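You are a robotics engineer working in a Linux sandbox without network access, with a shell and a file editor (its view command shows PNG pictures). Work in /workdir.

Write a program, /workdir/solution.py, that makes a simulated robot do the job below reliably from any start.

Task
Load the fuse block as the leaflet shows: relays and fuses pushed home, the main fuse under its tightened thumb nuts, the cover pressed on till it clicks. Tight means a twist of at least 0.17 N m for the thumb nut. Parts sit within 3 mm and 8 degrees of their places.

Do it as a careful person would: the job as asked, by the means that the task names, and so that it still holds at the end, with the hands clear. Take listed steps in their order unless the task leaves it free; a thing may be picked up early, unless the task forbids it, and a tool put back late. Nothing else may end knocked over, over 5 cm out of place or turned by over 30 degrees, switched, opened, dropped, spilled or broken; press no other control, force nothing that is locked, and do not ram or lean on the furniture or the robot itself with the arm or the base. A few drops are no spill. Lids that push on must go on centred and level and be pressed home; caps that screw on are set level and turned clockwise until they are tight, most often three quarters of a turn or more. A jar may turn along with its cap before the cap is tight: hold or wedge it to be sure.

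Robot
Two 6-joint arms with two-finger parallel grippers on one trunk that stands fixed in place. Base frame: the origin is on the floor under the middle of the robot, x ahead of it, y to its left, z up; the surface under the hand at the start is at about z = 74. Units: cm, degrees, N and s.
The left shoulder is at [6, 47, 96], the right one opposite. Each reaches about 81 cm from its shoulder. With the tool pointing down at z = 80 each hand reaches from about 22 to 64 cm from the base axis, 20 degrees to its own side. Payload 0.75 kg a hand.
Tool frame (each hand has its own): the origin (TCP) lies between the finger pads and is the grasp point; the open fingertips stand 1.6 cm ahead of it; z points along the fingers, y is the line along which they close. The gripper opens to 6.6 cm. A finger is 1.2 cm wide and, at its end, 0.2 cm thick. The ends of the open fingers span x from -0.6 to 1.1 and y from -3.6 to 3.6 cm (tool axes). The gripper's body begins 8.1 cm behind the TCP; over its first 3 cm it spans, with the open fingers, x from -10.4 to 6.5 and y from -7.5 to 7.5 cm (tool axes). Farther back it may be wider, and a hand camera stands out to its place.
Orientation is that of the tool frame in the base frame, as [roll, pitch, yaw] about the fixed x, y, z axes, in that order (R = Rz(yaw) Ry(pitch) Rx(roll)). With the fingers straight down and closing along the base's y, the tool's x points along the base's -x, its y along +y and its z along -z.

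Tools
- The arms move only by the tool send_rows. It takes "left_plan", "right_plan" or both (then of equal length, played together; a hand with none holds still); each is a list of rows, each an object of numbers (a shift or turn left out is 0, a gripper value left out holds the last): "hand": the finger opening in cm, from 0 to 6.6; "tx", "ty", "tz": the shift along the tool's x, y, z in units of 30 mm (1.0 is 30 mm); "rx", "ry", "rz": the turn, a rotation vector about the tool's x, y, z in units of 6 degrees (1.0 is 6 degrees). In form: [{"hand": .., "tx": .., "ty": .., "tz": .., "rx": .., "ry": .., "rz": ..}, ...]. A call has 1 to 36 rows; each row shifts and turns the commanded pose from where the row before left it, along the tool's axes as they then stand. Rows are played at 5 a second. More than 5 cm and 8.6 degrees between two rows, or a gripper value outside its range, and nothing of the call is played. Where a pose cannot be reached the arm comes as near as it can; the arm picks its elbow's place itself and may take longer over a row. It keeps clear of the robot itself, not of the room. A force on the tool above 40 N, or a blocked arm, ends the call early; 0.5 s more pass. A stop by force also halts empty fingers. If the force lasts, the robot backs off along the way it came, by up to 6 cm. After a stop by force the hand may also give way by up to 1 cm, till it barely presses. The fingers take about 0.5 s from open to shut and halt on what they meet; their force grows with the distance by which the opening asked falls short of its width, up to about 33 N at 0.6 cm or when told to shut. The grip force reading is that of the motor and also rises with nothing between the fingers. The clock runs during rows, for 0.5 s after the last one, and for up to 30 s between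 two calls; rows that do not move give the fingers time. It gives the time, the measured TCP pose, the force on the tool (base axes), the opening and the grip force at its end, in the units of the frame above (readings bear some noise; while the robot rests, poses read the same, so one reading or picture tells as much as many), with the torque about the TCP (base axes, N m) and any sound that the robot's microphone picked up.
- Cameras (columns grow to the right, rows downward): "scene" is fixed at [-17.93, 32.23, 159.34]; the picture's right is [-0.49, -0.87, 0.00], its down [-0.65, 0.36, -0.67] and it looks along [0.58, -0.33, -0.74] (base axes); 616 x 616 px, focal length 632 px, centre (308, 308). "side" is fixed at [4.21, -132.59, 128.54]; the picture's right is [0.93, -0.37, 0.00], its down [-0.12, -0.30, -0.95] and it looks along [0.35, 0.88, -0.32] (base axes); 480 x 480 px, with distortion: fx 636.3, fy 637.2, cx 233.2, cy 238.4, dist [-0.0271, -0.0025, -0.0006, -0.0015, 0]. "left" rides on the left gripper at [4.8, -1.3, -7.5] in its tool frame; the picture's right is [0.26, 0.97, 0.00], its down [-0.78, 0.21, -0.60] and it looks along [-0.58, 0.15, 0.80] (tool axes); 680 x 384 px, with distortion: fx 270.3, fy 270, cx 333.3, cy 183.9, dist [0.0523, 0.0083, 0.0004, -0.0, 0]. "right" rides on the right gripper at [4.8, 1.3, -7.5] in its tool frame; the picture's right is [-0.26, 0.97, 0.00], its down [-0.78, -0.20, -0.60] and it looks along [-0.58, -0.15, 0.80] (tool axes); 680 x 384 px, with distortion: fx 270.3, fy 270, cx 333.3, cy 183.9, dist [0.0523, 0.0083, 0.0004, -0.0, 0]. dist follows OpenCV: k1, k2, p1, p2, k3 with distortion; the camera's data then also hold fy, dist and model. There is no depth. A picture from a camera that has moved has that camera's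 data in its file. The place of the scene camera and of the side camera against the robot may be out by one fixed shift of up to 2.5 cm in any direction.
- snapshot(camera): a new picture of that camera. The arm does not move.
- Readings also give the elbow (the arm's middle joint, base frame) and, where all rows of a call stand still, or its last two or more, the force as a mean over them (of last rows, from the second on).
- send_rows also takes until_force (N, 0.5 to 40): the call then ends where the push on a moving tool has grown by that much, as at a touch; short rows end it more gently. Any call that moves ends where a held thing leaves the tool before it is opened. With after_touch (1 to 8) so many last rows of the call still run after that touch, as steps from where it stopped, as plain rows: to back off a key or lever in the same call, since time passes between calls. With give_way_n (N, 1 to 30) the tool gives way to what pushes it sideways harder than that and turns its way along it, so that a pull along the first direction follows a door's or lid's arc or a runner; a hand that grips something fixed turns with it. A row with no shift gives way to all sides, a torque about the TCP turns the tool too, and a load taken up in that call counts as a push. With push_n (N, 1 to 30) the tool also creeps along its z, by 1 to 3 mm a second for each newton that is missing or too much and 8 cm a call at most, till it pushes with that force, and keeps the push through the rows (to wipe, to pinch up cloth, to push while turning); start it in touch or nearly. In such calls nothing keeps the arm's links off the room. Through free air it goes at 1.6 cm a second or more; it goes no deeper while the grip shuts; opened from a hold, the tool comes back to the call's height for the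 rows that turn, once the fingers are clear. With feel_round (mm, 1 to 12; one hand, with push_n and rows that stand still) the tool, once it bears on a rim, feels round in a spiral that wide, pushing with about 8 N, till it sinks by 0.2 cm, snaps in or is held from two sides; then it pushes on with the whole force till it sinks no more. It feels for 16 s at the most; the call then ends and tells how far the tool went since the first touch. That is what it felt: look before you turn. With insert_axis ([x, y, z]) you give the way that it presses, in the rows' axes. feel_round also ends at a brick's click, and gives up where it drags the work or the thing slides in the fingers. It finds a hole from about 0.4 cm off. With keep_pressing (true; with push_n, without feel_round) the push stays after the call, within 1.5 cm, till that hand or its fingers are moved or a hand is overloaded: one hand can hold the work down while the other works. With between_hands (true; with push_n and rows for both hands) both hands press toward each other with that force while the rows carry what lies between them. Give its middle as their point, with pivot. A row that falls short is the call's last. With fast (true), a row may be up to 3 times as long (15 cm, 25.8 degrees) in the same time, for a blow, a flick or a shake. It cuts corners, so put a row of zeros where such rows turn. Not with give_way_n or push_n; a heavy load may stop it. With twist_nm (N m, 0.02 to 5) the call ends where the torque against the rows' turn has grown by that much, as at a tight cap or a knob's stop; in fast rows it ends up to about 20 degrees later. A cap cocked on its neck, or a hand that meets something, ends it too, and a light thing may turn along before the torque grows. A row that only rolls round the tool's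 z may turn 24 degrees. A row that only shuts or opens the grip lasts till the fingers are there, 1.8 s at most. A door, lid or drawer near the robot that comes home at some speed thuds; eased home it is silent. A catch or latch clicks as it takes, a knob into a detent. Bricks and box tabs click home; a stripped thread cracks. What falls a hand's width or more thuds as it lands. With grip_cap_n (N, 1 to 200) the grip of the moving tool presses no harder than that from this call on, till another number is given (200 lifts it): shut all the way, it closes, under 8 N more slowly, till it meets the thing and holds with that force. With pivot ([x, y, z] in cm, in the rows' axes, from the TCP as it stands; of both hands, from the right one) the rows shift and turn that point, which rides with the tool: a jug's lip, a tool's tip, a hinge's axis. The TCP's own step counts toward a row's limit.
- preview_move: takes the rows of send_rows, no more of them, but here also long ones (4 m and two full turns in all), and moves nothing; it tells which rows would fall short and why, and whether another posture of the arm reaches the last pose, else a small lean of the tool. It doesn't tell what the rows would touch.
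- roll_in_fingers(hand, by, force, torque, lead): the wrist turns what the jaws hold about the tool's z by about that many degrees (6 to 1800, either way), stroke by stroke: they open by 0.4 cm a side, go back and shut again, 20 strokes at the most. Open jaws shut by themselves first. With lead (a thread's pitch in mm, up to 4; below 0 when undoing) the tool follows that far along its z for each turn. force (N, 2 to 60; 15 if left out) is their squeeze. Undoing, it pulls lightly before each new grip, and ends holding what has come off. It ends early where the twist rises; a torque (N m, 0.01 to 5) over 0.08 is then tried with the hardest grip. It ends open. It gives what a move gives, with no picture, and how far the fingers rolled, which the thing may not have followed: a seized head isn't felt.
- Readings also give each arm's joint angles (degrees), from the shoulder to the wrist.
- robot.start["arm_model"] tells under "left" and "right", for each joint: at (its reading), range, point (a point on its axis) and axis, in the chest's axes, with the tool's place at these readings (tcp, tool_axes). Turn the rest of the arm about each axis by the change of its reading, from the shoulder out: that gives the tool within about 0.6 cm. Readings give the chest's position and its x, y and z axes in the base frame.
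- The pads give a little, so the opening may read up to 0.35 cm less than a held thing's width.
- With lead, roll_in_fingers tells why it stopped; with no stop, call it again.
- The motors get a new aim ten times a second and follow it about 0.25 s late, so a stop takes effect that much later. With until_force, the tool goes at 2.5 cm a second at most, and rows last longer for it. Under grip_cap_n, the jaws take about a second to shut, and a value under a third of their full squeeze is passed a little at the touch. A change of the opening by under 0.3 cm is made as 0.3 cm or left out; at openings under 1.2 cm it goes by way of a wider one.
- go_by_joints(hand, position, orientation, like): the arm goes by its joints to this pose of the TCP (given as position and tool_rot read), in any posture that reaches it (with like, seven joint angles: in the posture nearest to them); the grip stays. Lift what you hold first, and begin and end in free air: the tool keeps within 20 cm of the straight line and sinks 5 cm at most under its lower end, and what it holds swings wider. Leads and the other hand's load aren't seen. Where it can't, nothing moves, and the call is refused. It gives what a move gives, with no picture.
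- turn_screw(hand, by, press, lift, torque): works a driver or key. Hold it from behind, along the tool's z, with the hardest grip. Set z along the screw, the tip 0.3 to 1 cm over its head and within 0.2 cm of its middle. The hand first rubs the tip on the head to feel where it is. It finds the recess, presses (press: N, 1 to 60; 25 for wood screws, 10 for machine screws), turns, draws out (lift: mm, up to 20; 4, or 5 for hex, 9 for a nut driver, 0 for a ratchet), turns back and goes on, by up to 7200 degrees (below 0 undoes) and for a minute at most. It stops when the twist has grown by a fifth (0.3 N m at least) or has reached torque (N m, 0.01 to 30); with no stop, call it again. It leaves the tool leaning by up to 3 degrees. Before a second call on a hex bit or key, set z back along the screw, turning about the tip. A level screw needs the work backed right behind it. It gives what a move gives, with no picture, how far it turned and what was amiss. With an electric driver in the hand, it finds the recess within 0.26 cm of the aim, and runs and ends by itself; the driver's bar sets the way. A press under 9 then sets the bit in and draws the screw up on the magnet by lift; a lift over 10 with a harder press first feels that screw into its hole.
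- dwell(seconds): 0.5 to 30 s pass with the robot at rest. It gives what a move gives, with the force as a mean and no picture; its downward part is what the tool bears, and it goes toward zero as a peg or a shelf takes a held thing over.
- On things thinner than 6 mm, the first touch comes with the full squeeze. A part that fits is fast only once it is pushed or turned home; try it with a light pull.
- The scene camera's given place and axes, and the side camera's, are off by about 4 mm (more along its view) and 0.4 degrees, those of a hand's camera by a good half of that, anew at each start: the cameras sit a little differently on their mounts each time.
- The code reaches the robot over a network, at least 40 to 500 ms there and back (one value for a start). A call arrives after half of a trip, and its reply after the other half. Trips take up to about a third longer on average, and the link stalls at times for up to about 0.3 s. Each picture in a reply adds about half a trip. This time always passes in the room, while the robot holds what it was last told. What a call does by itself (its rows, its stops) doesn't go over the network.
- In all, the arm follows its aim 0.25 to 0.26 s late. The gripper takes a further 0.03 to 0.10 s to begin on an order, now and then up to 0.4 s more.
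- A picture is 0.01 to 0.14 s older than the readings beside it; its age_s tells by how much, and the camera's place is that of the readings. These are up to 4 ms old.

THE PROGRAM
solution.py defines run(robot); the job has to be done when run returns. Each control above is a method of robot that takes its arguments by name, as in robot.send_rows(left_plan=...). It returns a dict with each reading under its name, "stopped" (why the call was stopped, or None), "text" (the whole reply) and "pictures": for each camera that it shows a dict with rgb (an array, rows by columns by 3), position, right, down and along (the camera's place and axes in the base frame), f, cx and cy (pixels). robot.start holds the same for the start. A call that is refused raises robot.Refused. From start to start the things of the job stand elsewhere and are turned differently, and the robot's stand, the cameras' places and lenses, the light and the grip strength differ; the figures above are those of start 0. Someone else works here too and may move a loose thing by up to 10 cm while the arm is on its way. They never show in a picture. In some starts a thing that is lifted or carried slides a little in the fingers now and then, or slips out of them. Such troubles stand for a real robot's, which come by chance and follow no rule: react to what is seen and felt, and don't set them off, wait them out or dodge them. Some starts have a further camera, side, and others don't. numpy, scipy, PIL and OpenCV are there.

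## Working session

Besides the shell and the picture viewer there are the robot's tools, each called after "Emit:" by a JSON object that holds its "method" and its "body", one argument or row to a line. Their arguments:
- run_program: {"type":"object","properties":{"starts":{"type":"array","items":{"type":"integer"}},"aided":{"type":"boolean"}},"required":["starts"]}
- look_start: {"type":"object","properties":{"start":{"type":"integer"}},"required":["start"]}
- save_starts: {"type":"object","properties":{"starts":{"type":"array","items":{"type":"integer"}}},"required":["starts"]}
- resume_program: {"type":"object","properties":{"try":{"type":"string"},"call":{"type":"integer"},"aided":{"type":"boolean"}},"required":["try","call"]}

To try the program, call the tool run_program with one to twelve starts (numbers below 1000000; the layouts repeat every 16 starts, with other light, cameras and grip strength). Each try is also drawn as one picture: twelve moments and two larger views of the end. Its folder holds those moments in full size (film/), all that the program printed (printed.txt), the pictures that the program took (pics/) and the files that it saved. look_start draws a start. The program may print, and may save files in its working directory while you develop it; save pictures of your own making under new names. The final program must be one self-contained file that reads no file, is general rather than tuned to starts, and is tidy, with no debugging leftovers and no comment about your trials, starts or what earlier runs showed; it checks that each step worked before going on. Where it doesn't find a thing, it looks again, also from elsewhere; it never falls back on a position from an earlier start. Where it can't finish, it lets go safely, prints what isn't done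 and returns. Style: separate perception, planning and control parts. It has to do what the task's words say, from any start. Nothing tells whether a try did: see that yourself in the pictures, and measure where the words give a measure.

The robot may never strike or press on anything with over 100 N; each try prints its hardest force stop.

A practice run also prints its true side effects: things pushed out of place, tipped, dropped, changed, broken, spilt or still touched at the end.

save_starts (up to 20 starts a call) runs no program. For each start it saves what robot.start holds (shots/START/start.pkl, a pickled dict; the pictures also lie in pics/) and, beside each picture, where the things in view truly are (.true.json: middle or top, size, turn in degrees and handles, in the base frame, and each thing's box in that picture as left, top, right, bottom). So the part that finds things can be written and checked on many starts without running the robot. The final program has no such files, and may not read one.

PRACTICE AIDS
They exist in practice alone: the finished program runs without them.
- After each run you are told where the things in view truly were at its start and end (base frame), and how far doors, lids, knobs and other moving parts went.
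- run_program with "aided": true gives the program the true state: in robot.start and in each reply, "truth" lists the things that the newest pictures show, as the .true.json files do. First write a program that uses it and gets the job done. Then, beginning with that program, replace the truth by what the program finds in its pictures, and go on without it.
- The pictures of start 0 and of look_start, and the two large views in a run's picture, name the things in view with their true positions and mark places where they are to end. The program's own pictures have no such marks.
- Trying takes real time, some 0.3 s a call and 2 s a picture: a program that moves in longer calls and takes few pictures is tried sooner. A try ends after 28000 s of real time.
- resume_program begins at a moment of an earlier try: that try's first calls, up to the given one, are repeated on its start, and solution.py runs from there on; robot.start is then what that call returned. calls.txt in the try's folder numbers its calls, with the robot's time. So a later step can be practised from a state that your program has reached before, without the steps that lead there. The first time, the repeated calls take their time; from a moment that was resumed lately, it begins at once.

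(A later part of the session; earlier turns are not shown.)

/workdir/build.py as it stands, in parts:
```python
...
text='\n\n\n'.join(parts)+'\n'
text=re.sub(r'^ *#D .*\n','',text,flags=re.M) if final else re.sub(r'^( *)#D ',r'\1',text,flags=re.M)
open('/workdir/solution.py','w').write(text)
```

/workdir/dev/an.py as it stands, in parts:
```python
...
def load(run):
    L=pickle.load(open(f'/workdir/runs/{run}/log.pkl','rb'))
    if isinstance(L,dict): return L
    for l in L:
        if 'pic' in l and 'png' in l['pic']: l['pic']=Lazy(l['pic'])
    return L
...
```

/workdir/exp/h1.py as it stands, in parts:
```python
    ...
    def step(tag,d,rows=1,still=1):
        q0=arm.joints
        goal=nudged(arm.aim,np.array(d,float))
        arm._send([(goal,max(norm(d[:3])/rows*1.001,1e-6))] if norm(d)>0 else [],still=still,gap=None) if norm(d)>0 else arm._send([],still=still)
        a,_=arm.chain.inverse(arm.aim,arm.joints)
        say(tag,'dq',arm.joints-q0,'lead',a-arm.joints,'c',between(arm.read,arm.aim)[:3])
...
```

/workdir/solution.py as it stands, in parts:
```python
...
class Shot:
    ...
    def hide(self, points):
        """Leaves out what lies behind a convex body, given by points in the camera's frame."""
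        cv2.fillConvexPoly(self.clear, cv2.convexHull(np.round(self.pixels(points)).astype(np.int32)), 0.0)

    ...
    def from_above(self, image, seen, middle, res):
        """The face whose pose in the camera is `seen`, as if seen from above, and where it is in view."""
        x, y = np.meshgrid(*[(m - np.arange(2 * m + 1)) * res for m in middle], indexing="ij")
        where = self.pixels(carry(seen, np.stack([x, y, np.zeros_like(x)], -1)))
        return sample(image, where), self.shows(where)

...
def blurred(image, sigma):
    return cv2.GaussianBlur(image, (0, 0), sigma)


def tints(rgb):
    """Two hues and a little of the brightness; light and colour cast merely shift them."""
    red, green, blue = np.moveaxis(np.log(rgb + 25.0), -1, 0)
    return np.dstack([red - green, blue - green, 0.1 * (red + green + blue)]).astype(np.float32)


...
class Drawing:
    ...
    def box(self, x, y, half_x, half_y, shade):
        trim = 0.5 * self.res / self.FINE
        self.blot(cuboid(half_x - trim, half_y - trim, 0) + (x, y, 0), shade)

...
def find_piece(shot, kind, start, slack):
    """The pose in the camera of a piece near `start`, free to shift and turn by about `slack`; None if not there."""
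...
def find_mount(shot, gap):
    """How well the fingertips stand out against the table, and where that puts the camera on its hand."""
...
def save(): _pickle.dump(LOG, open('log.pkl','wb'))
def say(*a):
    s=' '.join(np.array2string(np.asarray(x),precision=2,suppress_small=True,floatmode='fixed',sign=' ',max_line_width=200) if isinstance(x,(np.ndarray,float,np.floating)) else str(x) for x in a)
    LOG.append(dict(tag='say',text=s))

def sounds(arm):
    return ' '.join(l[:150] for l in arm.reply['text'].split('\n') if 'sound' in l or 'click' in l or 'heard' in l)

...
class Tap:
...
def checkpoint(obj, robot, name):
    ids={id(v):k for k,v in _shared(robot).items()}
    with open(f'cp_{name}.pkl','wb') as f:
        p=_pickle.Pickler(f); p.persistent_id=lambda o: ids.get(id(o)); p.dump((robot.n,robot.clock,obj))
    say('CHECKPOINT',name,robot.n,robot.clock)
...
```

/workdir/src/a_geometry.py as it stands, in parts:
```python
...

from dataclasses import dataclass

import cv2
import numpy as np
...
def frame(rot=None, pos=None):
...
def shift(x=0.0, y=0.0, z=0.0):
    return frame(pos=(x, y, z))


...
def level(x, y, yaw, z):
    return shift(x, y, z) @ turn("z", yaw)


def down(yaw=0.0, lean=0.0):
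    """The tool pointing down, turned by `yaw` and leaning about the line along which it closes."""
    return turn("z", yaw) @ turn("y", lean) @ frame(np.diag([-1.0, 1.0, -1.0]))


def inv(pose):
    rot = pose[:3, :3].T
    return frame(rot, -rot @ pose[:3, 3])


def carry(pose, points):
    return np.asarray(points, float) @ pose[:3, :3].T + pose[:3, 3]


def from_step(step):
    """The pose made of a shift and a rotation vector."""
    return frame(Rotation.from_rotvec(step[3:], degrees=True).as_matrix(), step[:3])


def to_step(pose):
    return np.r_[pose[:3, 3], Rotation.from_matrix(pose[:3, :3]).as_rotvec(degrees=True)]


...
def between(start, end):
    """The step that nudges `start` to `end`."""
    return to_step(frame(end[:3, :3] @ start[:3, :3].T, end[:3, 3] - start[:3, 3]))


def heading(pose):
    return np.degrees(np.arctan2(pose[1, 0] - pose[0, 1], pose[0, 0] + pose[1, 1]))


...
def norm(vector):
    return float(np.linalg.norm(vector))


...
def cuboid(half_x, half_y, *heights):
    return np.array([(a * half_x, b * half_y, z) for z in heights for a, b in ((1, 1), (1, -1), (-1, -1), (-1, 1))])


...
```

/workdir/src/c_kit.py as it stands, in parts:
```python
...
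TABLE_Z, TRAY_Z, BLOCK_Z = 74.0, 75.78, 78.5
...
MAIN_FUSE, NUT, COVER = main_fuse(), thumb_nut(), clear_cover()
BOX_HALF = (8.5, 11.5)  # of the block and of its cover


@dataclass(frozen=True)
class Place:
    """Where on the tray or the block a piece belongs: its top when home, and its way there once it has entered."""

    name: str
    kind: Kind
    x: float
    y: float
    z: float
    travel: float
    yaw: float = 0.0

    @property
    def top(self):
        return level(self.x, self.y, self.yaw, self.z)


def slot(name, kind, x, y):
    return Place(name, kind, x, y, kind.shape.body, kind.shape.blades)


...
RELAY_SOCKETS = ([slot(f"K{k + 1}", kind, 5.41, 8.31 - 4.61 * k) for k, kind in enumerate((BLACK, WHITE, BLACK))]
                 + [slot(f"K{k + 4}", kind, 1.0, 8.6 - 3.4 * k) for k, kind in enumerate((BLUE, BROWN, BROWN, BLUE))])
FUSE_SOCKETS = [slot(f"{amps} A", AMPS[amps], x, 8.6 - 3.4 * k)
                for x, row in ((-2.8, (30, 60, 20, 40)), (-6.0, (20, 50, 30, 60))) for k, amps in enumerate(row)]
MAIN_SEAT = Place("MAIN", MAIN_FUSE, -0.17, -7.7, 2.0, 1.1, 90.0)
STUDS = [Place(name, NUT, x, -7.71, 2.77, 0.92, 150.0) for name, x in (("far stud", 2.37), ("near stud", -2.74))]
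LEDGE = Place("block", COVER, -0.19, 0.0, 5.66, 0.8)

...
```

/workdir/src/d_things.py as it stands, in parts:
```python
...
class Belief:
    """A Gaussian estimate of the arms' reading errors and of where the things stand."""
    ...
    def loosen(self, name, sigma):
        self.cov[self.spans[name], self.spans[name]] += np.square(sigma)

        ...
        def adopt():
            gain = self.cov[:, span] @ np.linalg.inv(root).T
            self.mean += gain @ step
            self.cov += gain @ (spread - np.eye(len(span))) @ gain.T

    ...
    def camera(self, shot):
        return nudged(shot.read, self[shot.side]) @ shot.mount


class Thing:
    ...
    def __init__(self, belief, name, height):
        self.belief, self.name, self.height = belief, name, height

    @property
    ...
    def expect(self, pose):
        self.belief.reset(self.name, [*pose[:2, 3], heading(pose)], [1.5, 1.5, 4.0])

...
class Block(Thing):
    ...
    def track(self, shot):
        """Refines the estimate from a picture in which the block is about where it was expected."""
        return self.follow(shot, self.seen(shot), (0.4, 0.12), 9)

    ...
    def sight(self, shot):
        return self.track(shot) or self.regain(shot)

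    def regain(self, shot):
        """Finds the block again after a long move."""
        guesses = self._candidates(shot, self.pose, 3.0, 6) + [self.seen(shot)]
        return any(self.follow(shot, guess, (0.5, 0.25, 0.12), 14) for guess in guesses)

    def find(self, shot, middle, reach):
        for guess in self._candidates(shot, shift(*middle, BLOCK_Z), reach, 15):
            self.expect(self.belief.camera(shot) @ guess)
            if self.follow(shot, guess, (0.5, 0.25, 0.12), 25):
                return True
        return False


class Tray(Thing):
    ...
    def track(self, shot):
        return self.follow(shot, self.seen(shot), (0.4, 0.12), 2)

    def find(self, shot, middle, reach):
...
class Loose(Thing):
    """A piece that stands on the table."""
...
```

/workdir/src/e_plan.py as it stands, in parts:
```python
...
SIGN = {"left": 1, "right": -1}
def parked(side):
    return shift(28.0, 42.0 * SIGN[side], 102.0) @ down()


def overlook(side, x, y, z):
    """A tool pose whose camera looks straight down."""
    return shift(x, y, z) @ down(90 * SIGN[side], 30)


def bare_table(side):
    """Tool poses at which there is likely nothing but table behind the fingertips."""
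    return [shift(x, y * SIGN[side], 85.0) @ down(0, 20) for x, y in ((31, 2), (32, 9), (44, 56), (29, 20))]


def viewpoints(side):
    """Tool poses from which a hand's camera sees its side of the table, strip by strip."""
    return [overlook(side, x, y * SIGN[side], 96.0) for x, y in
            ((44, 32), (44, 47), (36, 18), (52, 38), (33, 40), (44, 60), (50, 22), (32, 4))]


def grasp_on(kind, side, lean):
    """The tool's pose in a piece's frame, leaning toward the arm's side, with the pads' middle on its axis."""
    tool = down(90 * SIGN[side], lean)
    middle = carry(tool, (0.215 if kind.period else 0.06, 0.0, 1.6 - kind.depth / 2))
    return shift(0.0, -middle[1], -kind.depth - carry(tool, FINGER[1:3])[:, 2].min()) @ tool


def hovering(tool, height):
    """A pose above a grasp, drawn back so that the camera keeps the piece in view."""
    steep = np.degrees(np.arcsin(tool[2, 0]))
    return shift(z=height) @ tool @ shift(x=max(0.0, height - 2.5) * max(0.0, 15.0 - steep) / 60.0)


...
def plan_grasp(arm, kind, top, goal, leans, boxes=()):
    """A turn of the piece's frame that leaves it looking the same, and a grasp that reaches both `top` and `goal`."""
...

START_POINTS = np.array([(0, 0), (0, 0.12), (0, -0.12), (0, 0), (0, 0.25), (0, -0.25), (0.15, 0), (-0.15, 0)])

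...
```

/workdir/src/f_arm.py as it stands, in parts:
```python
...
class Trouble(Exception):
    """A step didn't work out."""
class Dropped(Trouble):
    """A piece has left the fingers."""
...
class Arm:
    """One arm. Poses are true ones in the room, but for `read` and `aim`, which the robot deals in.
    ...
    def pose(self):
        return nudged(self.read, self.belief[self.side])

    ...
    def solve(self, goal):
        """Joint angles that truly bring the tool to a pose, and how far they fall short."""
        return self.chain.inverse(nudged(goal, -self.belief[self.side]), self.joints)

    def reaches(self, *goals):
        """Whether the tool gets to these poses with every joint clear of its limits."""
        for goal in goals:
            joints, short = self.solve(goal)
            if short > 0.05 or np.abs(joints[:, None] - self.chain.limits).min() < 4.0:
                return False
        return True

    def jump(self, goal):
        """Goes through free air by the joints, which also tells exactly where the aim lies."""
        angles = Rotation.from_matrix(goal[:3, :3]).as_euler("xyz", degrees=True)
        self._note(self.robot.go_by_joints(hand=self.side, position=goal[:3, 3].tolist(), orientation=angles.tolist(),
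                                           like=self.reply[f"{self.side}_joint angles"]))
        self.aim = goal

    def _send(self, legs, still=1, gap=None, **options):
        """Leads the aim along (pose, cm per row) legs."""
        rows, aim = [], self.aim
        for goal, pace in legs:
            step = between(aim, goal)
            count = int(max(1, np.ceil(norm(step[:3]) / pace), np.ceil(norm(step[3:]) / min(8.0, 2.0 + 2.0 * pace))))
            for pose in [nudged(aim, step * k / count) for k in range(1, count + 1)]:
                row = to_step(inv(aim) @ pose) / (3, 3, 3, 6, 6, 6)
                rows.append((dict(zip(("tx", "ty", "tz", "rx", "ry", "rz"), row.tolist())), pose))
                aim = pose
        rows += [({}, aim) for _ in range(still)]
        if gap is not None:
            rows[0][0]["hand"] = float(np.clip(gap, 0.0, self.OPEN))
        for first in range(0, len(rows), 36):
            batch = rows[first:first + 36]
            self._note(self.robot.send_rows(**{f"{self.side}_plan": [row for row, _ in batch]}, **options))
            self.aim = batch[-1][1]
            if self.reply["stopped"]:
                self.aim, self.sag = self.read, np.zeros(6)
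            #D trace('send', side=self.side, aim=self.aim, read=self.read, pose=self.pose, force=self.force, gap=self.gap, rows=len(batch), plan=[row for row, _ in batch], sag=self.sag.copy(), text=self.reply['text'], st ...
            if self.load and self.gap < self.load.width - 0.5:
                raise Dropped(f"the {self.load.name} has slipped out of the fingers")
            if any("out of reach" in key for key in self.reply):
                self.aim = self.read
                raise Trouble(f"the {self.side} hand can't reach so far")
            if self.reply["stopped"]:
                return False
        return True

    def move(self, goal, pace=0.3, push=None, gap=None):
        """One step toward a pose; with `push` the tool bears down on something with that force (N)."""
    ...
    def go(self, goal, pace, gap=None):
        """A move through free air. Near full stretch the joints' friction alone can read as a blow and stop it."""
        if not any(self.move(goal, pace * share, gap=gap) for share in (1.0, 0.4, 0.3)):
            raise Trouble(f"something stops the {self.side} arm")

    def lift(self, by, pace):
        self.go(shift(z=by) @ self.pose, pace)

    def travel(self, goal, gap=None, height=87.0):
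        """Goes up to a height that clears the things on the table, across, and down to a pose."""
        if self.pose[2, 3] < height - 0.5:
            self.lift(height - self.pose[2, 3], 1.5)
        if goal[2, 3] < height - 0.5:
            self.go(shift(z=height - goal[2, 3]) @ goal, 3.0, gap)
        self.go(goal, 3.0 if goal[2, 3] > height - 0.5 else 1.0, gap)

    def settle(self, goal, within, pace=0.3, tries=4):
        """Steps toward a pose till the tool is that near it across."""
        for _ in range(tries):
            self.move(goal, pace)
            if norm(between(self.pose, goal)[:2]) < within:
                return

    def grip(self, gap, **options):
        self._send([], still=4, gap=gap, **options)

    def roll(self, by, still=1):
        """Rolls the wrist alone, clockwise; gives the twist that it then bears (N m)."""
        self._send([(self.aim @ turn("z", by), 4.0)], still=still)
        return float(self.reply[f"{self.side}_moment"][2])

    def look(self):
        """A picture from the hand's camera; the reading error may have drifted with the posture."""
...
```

```bash
cd /workdir && cp -r src old/v7 && python3 - <<'EOF'
def sub(f,a,b):
    s=open(f).read(); assert s.count(a)==1,(f,a,s.count(a)); open(f,'w').write(s.replace(a,b))
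c='src/c_kit.py'
sub(c,'''    """Where on the tray or the block a piece belongs: its top when home, and its way there once it has entered."""
''','''    """Where on the tray or the block a piece belongs, by its top when it is home."""
''')
sub(c,'''    travel: float
    yaw: float = 0.0
''','''    lip: float      # how much higher it stands if it misses the way in
    entered: float  # how much higher it stands at most once it has found it
    yaw: float = 0.0
''')
sub(c,'kind.shape.body, kind.shape.blades)','kind.shape.body, kind.shape.blades, kind.shape.blades - 0.25)')
sub(c,'-0.17, -7.7, 2.0, 1.1, 90.0)','-0.17, -7.7, 2.0, 1.1, 0.3, 90.0)')
sub(c,'2.77, 0.92, 150.0)','2.77, 0.97, 0.81, 150.0)')
sub(c,'5.66, 0.8)','5.66, 0.8, 0.35)')
d='src/d_things.py'
sub(d,'''        self.belief, self.name, self.height = belief, name, height
''','''        self.belief, self.name, self.height, self.known = belief, name, height, False
''')
sub(d,'''        adopt()
        return True
''','''        adopt()
        self.known = True
        return True
''')
p='src/e_plan.py'
sub(p,'''def grasp_on(''','''def free_spot(shot, camera):
    """The plainest of some patches of table that both hands reach."""
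    def clutter(spot):
        view, shown = shot.from_above(tints(blurred(shot.rgb, 2.0)), inv(camera) @ shift(*spot, TABLE_Z), (22, 22), 0.2)
        return np.ptp(view[shown], axis=0).max() + 1 - shown.mean() if shown.any() else np.inf

    spots = [(32.0, 0.0), (32.0, 5.0), (32.0, -5.0), (32.0, 10.0), (32.0, -10.0)]
    #D say('spots', np.array([clutter(s) for s in spots]))
    return min(spots, key=lambda spot: max(clutter(spot), 0.2))


def grasp_on(''')
a='src/a_geometry.py'
sub(a,'from dataclasses import dataclass\n','from dataclasses import dataclass\nfrom functools import partial\n')
EOF
cat > src/g_hand.py <<'EOF'
class Hand:
    """An arm at work on the table and the block; `held` is the pose of its piece's top in the tool's frame."""

    def __init__(self, arm, block):
        self.arm, self.block = arm, block
        self.held = self.rest = None

    @property
    def kind(self):
        return self.arm.load

    @property
    def top(self):
        return self.arm.pose @ self.held

    def park(self):
        self.arm.travel(parked(self.arm.side), height=90.0)

    # ---- looking

    def calibrate(self):
        """Finds where the camera sits on the hand."""
        arm = self.arm
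        found = [(2.0, arm.mount)]
        for view in bare_table(arm.side):
            arm.travel(view, arm.OPEN)
            found.append(find_mount(arm.look(), arm.gap))
            if found[-1][0] > 6.0:
                break
        arm.mount = max(found, key=lambda entry: entry[0])[1]
        #D say('mount', arm.side, arm.mount[:3, 3], len(found) - 1)

    def seek(self, thing, views=None):
        """Looks for a thing from one view after another."""
        arm = self.arm
        for view in views or viewpoints(arm.side):
            if arm.reaches(view):
                arm.travel(view, arm.OPEN)
                shot = arm.look()
                if thing is not self.block:
                    shot.hide(carry(self.block.seen(shot), cuboid(7.5, 10.5, 0.0, 2.8)))
                if thing.find(shot, view[:2, 3] - (0, 5 * SIGN[arm.side]), 22.0):
                    #D say('found', thing.name, arm.belief[thing.name], 'from', view[:3, 3])
                    return
        raise Trouble(f"the {thing.name} is nowhere to be seen")

    def measure(self, shot, slack=(0.05, 0.1, 0.1, 0.3, 0.3, 1.0)):
        """Measures the piece in the fingers anew."""
        slack = np.multiply(slack, (1, 1, 1, 1, 1, 1 if self.kind.period else 0.01))
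        seen = find_piece(shot, self.kind, inv(self.arm.mount) @ self.held, slack)
        if seen is not None:
            #D moved = to_step(inv(self.held) @ self.arm.mount @ seen)
            #D if norm(moved[:3]) > 0.25: say('  SLID', moved)
            self.held = self.arm.mount @ seen
        #D else: say('  unseen in hand')

    def reckon(self, place):
        """How the held piece's foot lies to where it belongs."""
        foot = shift(z=-self.kind.height)
        return to_step(inv(self.block.pose @ place.top @ foot) @ self.top @ foot)

    def offset(self, place):
        """The same after a fresh look. Low on the block, the cover's seal can't be told from the block's edge."""
        shot = self.arm.look()
        #D if not self.block.sight(shot): say('  block unseen')
        #F self.block.sight(shot)
        if self.kind is not COVER or self.reckon(place)[2] > place.lip:
            self.measure(shot)
        #D say('  ', _sys._getframe(1).f_code.co_name, self.reckon(place), 'F', self.arm.force[2], 'stop' * bool(self.arm.reply['stopped']), sounds(self.arm))
        return self.reckon(place)

    def inspect(self, place, height=0.0, play=0.3):
        """How a piece that has been let go, about `height` over its home, lies to that home; None if not seen."""
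        shot = self.arm.look()
        #D if not self.block.sight(shot): say('  block unseen')
        #F self.block.sight(shot)
        home, slack = self.block.seen(shot) @ place.top, (play, play, 0.5, 0.1, 0.1, 3.0 if place.kind.period else 0.01)
        seen = find_piece(shot, place.kind, home @ shift(z=height), np.array(slack))
        #D say('  inspect', place.name, None if seen is None else to_step(inv(home) @ seen))
        return None if seen is None else to_step(inv(home) @ seen)

    # ---- picking up and putting down

    def close_in(self, thing, spot, plan):
        """Brings the open fingers round a piece; gives its pose on the thing and the grasp, or None if it is gone."""
        arm = self.arm
        kind, spin, grasp = plan(thing.pose @ spot)
        arm.travel(hovering(thing.pose @ spot @ spin @ grasp, 9.0), kind.width + 1.6)
        shot = arm.look()
        if arm.side == "right":
            self.block.regain(shot)
        if not thing.find(shot, thing.pose[:2, 3], 3.0):
            return None
        _, spin, grasp = plan(thing.pose @ spot)
        for height, pace in ((5.0, 0.8), (2.4, 0.5), (0.0, 0.3)):
            arm.settle(hovering(thing.pose @ spot @ spin @ grasp, height), 0.5 if height > 3 else 0.25, pace, tries=2)
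            if not thing.track(arm.look()):
                return None
        return spot @ spin, grasp

    def take(self, thing, spot, kind, goal, leans, boxes=()):
        """Picks up the piece at `spot` on a thing, with a grasp that also reaches the goal."""
        arm = self.arm

        def plan(top):
            chosen = plan_grasp(arm, kind, top, goal, leans, [box.pose for box in boxes])
            if chosen is None:
                raise Trouble(f"the {kind.name} is out of reach")
            return kind, *chosen

        for _ in range(4):
            if not thing.known:
                self.seek(thing)
            found = self.close_in(thing, spot, plan)
            if found:
                break
            #D say('LOST', thing.name)
            thing.known = False
        else:
            raise Trouble(f"the {kind.name} isn't where it was seen")
        spot, grasp = found
        arm.grip(0.0)
        if abs(arm.gap - kind.width) > 0.35:
            arm.grip(max(arm.gap, kind.width) + 1.0)
            raise Trouble(f"the fingers didn't close on the {kind.name}")
        arm.belief.loosen(thing.name, (0.05, 0.05, 0.2))
        thing.track(arm.look())
        off = to_step(grasp @ inv(arm.pose) @ thing.pose @ spot)
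        #D say('take', kind.name, 'gap', arm.gap, 'off', off, 'lean', np.degrees(np.arcsin(grasp[2, 0])))
        arm.load, self.held = kind, inv(grasp) @ from_step(off * (0, 1, 1, 1, 0, 0))
        self.rest = self.top
        arm.lift(2.5, 0.4)
        arm.lift(4.0, 1.5)
        self.measure(arm.look(), (0.1, 0.15, 0.15, 0.4, 0.5, 1.5))

    def tool_for(self, top):
        return top @ inv(self.held)

    def release(self):
        gap, self.arm.load = self.kind.width + 1.0, None
        self.arm.grip(gap)

    def let_go(self):
        self.release()
        self.arm.lift(2.5, 0.4)
        self.arm.lift(2.5, 1.0)

    def set_down(self, top):
        """Stands the held piece on the table."""
        arm = self.arm
        arm.travel(hovering(self.tool_for(top), 3.0), height=83.5 + max(3.5, self.kind.height))
        self.block.regain(arm.look())
        arm.settle(self.tool_for(shift(z=0.6) @ top), 0.2)
        for _ in range(8):
            height = self.top[2, 3]
            arm.move(self.tool_for(shift(z=height - top[2, 3] - 0.3) @ top), 0.1, push=1.0)
            #D say('  down', self.top[2, 3] - top[2, 3], arm.force[2])
            if self.top[2, 3] > height - 0.08 and height < top[2, 3] + 0.4:
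                break
        loose = Loose(arm.belief, self.kind)
        loose.expect(self.top)
        self.let_go()
        return loose

    # ---- fitting

    def over(self, place, height, offset=(0.0, 0.0)):
        """The tool pose that holds the piece at a height over its home."""
        return self.tool_for(self.block.pose @ place.top @ shift(*offset, height))

    def bring(self, place):
        """Carries the held piece to a little above its place."""
        arm = self.arm
        arm.travel(hovering(self.over(place, 0.0), place.lip + 4.5), height=83.5 + max(3.5, self.kind.height))
        #D if not self.block.regain(arm.look()): say('  block not regained')
        #F self.block.regain(arm.look())
        arm.move(self.over(place, place.lip + 1.8), 0.5)
        self.offset(place)

    def line_up(self, place, offset):
        """Lowers the held piece, looking as it goes, till it is about to touch."""
        for height, within in ((0.8, 0.3), (0.35, 0.12)):
            self.arm.settle(self.over(place, place.lip + height, offset), within, 0.25)
            self.offset(place)
        self.arm.settle(self.over(place, place.lip + 0.2, offset), 0.06, 0.1, tries=3)

    def rub(self, place, offsets):
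        """Bears lightly on the place and slides the piece from one offset to the next; gives where it sank in."""
        lag = np.zeros(2)
        for wanted in offsets:
            self.arm.move(self.over(place, place.entered - 0.2, wanted + lag), 0.1, push=1.0)
            off = self.reckon(place)
            #D say('     rub', wanted, off, self.arm.force[2])
            if off[2] < place.entered + 0.1:
                return off[:2]
            lag += 0.4 * (wanted - off[:2])
        return None

    def holds_fast(self):
        """Pulls lightly at the held piece."""
        before = self.arm.pose
        self.arm.move(shift(z=1.0) @ before, 0.3, push=0.0)
        #D say('  pull', self.arm.pose[2, 3] - before[2, 3], self.arm.force[2])
        return self.arm.pose[2, 3] < before[2, 3] + 0.25

    def enter(self, place):
        """Sets the held piece into its place."""
        self.bring(place)
        self.arm.snapped = False
        for offsets in search_strokes():
            self.line_up(place, offsets[0])
            caught = self.rub(place, offsets)
            if caught is not None:
                self.arm.move(self.over(place, place.entered - 0.4, caught), 0.1, push=3.0)
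                if self.offset(place)[2] < place.entered:
                    return
            if self.holds_fast():
                return
        raise Trouble(f"the {self.kind.name} doesn't go into its place")

    def press(self, place):
        """Pushes ever harder till the piece snaps home; tells whether it did."""
        arm, off = self.arm, self.reckon(place)
        for force in (8.0, 14.0, 19.0, 24.0, 28.0, 32.0, 35.0):
            if arm.snapped and off[2] < 0.25:
                break
            arm.move(self.over(place, min(0.0, off[2] - 0.4), off[:2] / 2), 0.2, push=force)
            off = self.offset(place)
        arm.move(arm.pose, push=0.0)
        #D say('  snapped', arm.snapped)
        return arm.snapped

    def snap_in(self, place):
        """Sets the held piece into its place, presses it home and lets go."""
        for _ in range(3):
            self.enter(place)
            if self.press(place) or self.holds_fast():
                break
        self.let_go()
        if not self.arm.snapped:
            raise Trouble(f"the {place.kind.name} doesn't snap home")

    # ---- thumb nuts

    def start_thread(self, stud):
        """Stands the held nut on a stud, turns it till the thread holds it, and lets go."""
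        for _ in range(3):
            self.enter(stud)
            for _ in range(8):
                self.arm.roll(20.0)
            caught = self.holds_fast()
            if caught:
                self.release()
            self.arm.roll(-160.0)
            if caught:
                return
        raise Trouble(f"the thread of the {stud.name} doesn't take the nut")

    def stroke(self, stud, tips, swing, step, limit):
        """Grips the nut with the fingertips so high over the block, and turns it in steps from +swing to -swing
        or till the twist passes a limit; gives the twists."""
        arm, twists = self.arm, []
        tool = self.block.pose @ shift(stud.x, stud.y, tips + 1.6) @ down(swing) @ shift(x=-0.05)
        for _ in range(4):
            if np.abs(between(arm.pose, tool) / (0.15, 0.15, 0.12, 2.0, 2.0, 4.0)).max() > 1.0:
                arm.move(tool)
        #D at = (inv(arm.pose) @ tool)[:3, 3]; lag = []
        arm.grip(0.0)
        while len(twists) * step < 2 * swing and max(twists, default=0.0) < limit and arm.gap > NUT.width - 0.25:
            twists.append(arm.roll(step, still=1 if step > 10 else 3))
            #D lag.append(to_step(inv(arm.read) @ arm.aim)[5])
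        #D say('  stroke', tips, at, 'gap', arm.gap, np.array(twists), 'lag', np.round(lag, 1), sounds(arm))
        arm.grip(NUT.width + 0.9)
        arm.roll(-step * len(twists))
        return twists

    def run_down(self, stud):
        """Turns a nut down its stud with long strokes, above the fuse's body; gives the twist of the free run."""
        height, idle = 0.6, [0.05]
        for _ in range(30):
            off = self.inspect(stud, height, 0.05)
            height = height - 0.04 if off is None else off[2]
            limit = np.median(idle) + 0.12
            twists = self.stroke(stud, 2.35, 60.0, 15.0 if height < 0.15 else 40.0, limit)
            if max(twists, default=0.0) > limit and height < 0.15 or height < -0.05:
                return np.median(idle)
            idle += twists
        raise Trouble(f"the nut doesn't run down the {stud.name}")

    def tighten(self, stud, idle):
        """Turns the nut with short strokes and a deeper grip till two of them have met the twist that is wanted."""
        limit, met = idle + TIGHT, 0
        for _ in range(20):
            met += max(self.stroke(stud, 1.75, 20.0, 4.0, limit), default=0.0) > limit
            if met == 2:
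                self.arm.lift(4.0, 0.6)
                return
        raise Trouble(f"the nut on the {stud.name} doesn't come tight")
EOF
cat > src/h_job.py <<'EOF'
# ======================================================================================
# The job
# ======================================================================================


class Job:
    """The steps of the leaflet. A step that has raised Trouble can be begun again."""

    def __init__(self, robot):
        belief = Belief()
        self.block, self.tray, self.cover = Block(belief), Tray(belief), Loose(belief, COVER)
        self.left, self.right = (Hand(Arm(robot, side, belief), self.block) for side in ("left", "right"))
        self.working, self.stray, self.spare = self.left, None, None

    def steps(self):
        return ([("finding the block", self.get_ready)]
                + [(f"the {socket.kind.name} at {socket.name}", partial(self.plug, socket))
                   for socket in RELAY_SOCKETS + FUSE_SOCKETS]
                + [("the main fuse", self.lay_main_fuse)]
                + [step for stud in STUDS for step in (
                    (f"the nut on the {stud.name}", partial(self.start_nut, stud)),
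                    (f"tightening the nut on the {stud.name}", partial(self.tighten_nut, stud)))]
                + [("the cover", self.close_cover)])

    def use(self, hand):
        """Takes the other hand out of the way."""
        if hand is not self.working:
            self.working.park()
            self.working = hand
        return hand

    def get_ready(self):
        for hand in (self.right, self.left):
            hand.arm.jump(parked(hand.arm.side))
        self.working = self.right
        for hand in (self.right, self.left):
            self.use(hand).calibrate()
        self.left.seek(self.block, [overlook("left", x, y, 92.0) for x, y in ((46, 3), (44, 10), (40, -3))])

    def spare_spot(self, kind):
        """A free spot on the table to stand a piece on."""
        arm = self.left.arm
        arm.travel(overlook("left", 35.0, 5.0, 96.0), arm.OPEN)
        shot = arm.look()
        self.block.regain(shot)
        return shift(*free_spot(shot, arm.belief.camera(shot)), TABLE_Z + kind.height)

    def fetch_plug_in(self, socket):
        """Gets a socket's part into a hand that reaches the socket; into the right one by way of the table."""
        kind, seat, leans = socket.kind, self.block.pose @ socket.top, (30.0, 35.0, 40.0)
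        direct = plan_grasp(self.left.arm, kind, shift(35.0, 20.0, BLOCK_Z), seat, leans) is not None
        if self.stray is None:
            hand, hole = self.use(self.left), next(hole for hole in self.tray.filled if hole.kind is kind)
            goal = seat if direct else self.spare_spot(kind)
            hand.take(self.tray, hole.top, kind, goal, leans)
            self.tray.filled.remove(hole)
            self.stray = Loose(hand.arm.belief, kind) if direct else hand.set_down(goal)
            if direct:
                return hand
        hand = self.use(self.left if direct else self.right)
        hand.take(self.stray, np.eye(4), kind, seat, leans)
        return hand

    def plug(self, socket):
        #D say('PLUG', socket.name)
        hand = self.working if self.working.kind else self.fetch_plug_in(socket)
        hand.snap_in(socket)
        off = hand.inspect(socket)
        if off is not None and off[2] > 0.3:
            raise Trouble(f"the {socket.kind.name} stands proud")
        self.block.filled.append(socket)
        self.stray = None

    def fetch(self, loose, place, leans):
        """Gets a piece from the table into the right hand, with the fingers clear of the block and the cover."""
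        hand = self.use(self.right)
        if not hand.kind:
            if not self.cover.known:
                hand.seek(self.cover)
            boxes = () if loose is self.cover else (self.block, self.cover)
            hand.take(loose, np.eye(4), loose.kind, self.block.pose @ place.top, leans, boxes)
        return hand

    def lay_main_fuse(self):
        hand = self.fetch(Loose(self.block.belief, MAIN_FUSE), MAIN_SEAT, (0.0, -10.0, -20.0, 10.0, 20.0))
        hand.enter(MAIN_SEAT)
        hand.arm.move(hand.arm.pose, push=0.0)
        hand.let_go()
        if hand.inspect(MAIN_SEAT, play=0.1) is None:
            raise Trouble("the main fuse isn't on its studs")

    def start_nut(self, stud):
        self.fetch(Loose(self.block.belief, NUT), stud, (0.0,)).start_thread(stud)

    def tighten_nut(self, stud):
        self.right.tighten(stud, self.right.run_down(stud))

    def close_cover(self):
        self.fetch(self.cover, LEDGE, (20.0, 30.0, 10.0, 40.0)).snap_in(LEDGE)

    def attempt(self, step, tries=3):
        for left in reversed(range(tries)):
            try:
                return step()
            except Trouble as trouble:
                #D say('RETRY', trouble)
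                if not left:
                    raise
                print(f"Trying again: {trouble}.")

    def stand_back(self):
        """Puts down what is still held and takes the hands away."""
        hand = self.working
        if hand.kind:
            hand.set_down(level(*hand.rest[:2, 3], heading(hand.rest), TABLE_Z + hand.kind.height))
        hand.park()


def run(robot):
    #D robot = Tap(robot)
    job = Job(robot)
    steps = job.steps()
    try:
        while steps:
            job.attempt(steps[0][1])
            steps.pop(0)
            #D checkpoint(job, robot, str(len(steps))); save()
        print("The fuse block is loaded and closed.")
    except (Trouble, robot.Refused) as trouble:
        #D say('TROUBLE', trouble)
        print(f"Stopped: {trouble}. Not done: {'; '.join(name for name, _ in steps)}.")
    try:
        job.stand_back()
    except (Trouble, robot.Refused) as trouble:
        print(f"The hands couldn't be taken clear: {trouble}.")
    #D save()
EOF
rm src/g_job.py
python3 - <<'EOF'
def sub(f,a,b):
    s=open(f).read(); assert s.count(a)==1,(f,a,s.count(a)); open(f,'w').write(s.replace(a,b))
p='src/e_plan.py'; s=open(p).read()
s=s[:s.index('START_POINTS')]+'''def search_strokes():
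    """Offsets to slide a piece through, round by round: a starting point, then strokes that cross it star-wise."""
    starts = [(0, 0), (0, 0.12), (0, -0.12), (0, 0), (0, 0.25), (0, -0.25), (0.15, 0), (-0.15, 0)]
    for count, start in enumerate(starts):
        angles = np.radians(70.0 * count + 144.0 * np.arange(5))
        yield start + np.vstack([(0.0, 0.0), 0.28 * np.c_[-np.cos(angles), np.sin(angles)]])
'''
open(p,'w').write(s)
sub('src/c_kit.py','BOX_HALF = (8.5, 11.5)  # of the block and of its cover\n','BOX_HALF = (8.5, 11.5)  # of the block and of its cover\nTIGHT = 0.26            # N m on a thumb nut: the 0.17 that is asked for, and what the reading may be out by\n')
sub('src/f_arm.py','''                raise Dropped(f"the {self.load.name} has slipped out of the fingers")
''','''                lost, self.load = self.load, None
                raise Dropped(f"the {lost.name} has slipped out of the fingers")
''')
sub('src/g_hand.py','''        loose.expect(self.top)
''','''        loose.expect(self.top)
        loose.known = True
''')
b=open('build.py').read()
b=b.replace("text=re.sub(r'^ *#D .*\\n','',text,flags=re.M) if final else re.sub(r'^( *)#D ',r'\\1',text,flags=re.M)",
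"drop,keep=('D','F') if final else ('F','D')\ntext=re.sub(r'^( *)#%s '%keep,r'\\1',re.sub(r'^ *#%s .*\\n'%drop,'',text,flags=re.M),flags=re.M)")
open('build.py','w').write(b)
EOF
cat build.py; python3 build.py && python3 -c "import ast;ast.parse(open('solution.py').read())"; python3 - <<'EOF'
exec(open('/workdir/dev/an.py').read())
class R: pass
r=R(); r.start=pickle.load(open('/workdir/shots/0/start.pkl','rb')); j=Job(r); print([n for n,_ in j.steps()])
a=j.left.arm; a.joints=a.solve(shift(45,20,85)@down(90,30))[0]
for s in RELAY_SOCKETS+FUSE_SOCKETS:
    p=plan_grasp(a,s.kind,shift(35,20,BLOCK_Z),shift(47.9,-3.8,BLOCK_Z)@s.top,(30.,35.,40.)); print(s.name,p is not None and round(np.degrees(np.arcsin(p[1][2,0]))),end='; ')
print(a.reaches(overlook("left", 35.0, 5.0, 96.0)))
EOF
```

```text
import sys,glob,re
args=sys.argv[1:]; final=args==['final']
parts=[open(f).read().strip('\n') for f in sorted(glob.glob('/workdir/src/*.py'))]
if not final: parts+=[open(f).read().strip('\n') for f in ['/workdir/exp/trace.py']+args]
text='\n\n\n'.join(parts)+'\n'
drop,keep=('D','F') if final else ('F','D')
text=re.sub(r'^( *)#%s '%keep,r'\1',re.sub(r'^ *#%s .*\n'%drop,'',text,flags=re.M),flags=re.M)
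open('/workdir/solution.py','w').write(text)
['finding the block', 'the black relay at K1', 'the white relay at K2', 'the black relay at K3', 'the blue relay at K4', 'the brown relay at K5', 'the brown relay at K6', 'the blue relay at K7', 'the 30 A fuse at 30 A', 'the 60 A fuse at 60 A', 'the 20 A fuse at 20 A', 'the 40 A fuse at 40 A', 'the 20 A fuse at 20 A', 'the 50 A fuse at 50 A', 'the 30 A fuse at 30 A', 'the 60 A fuse at 60 A', 'the main fuse', 'the nut on the far stud', 'tightening the nut on the far stud', 'the nut on the near stud', 'tightening the nut on the near stud', 'the cover']
K1 30; K2 35; K3 False; K4 30; K5 30; K6 30; K7 35; 30 A 30; 60 A 30; 20 A 30; 40 A 30; 20 A 30; 50 A 30; 30 A 30; 60 A 30; True
```

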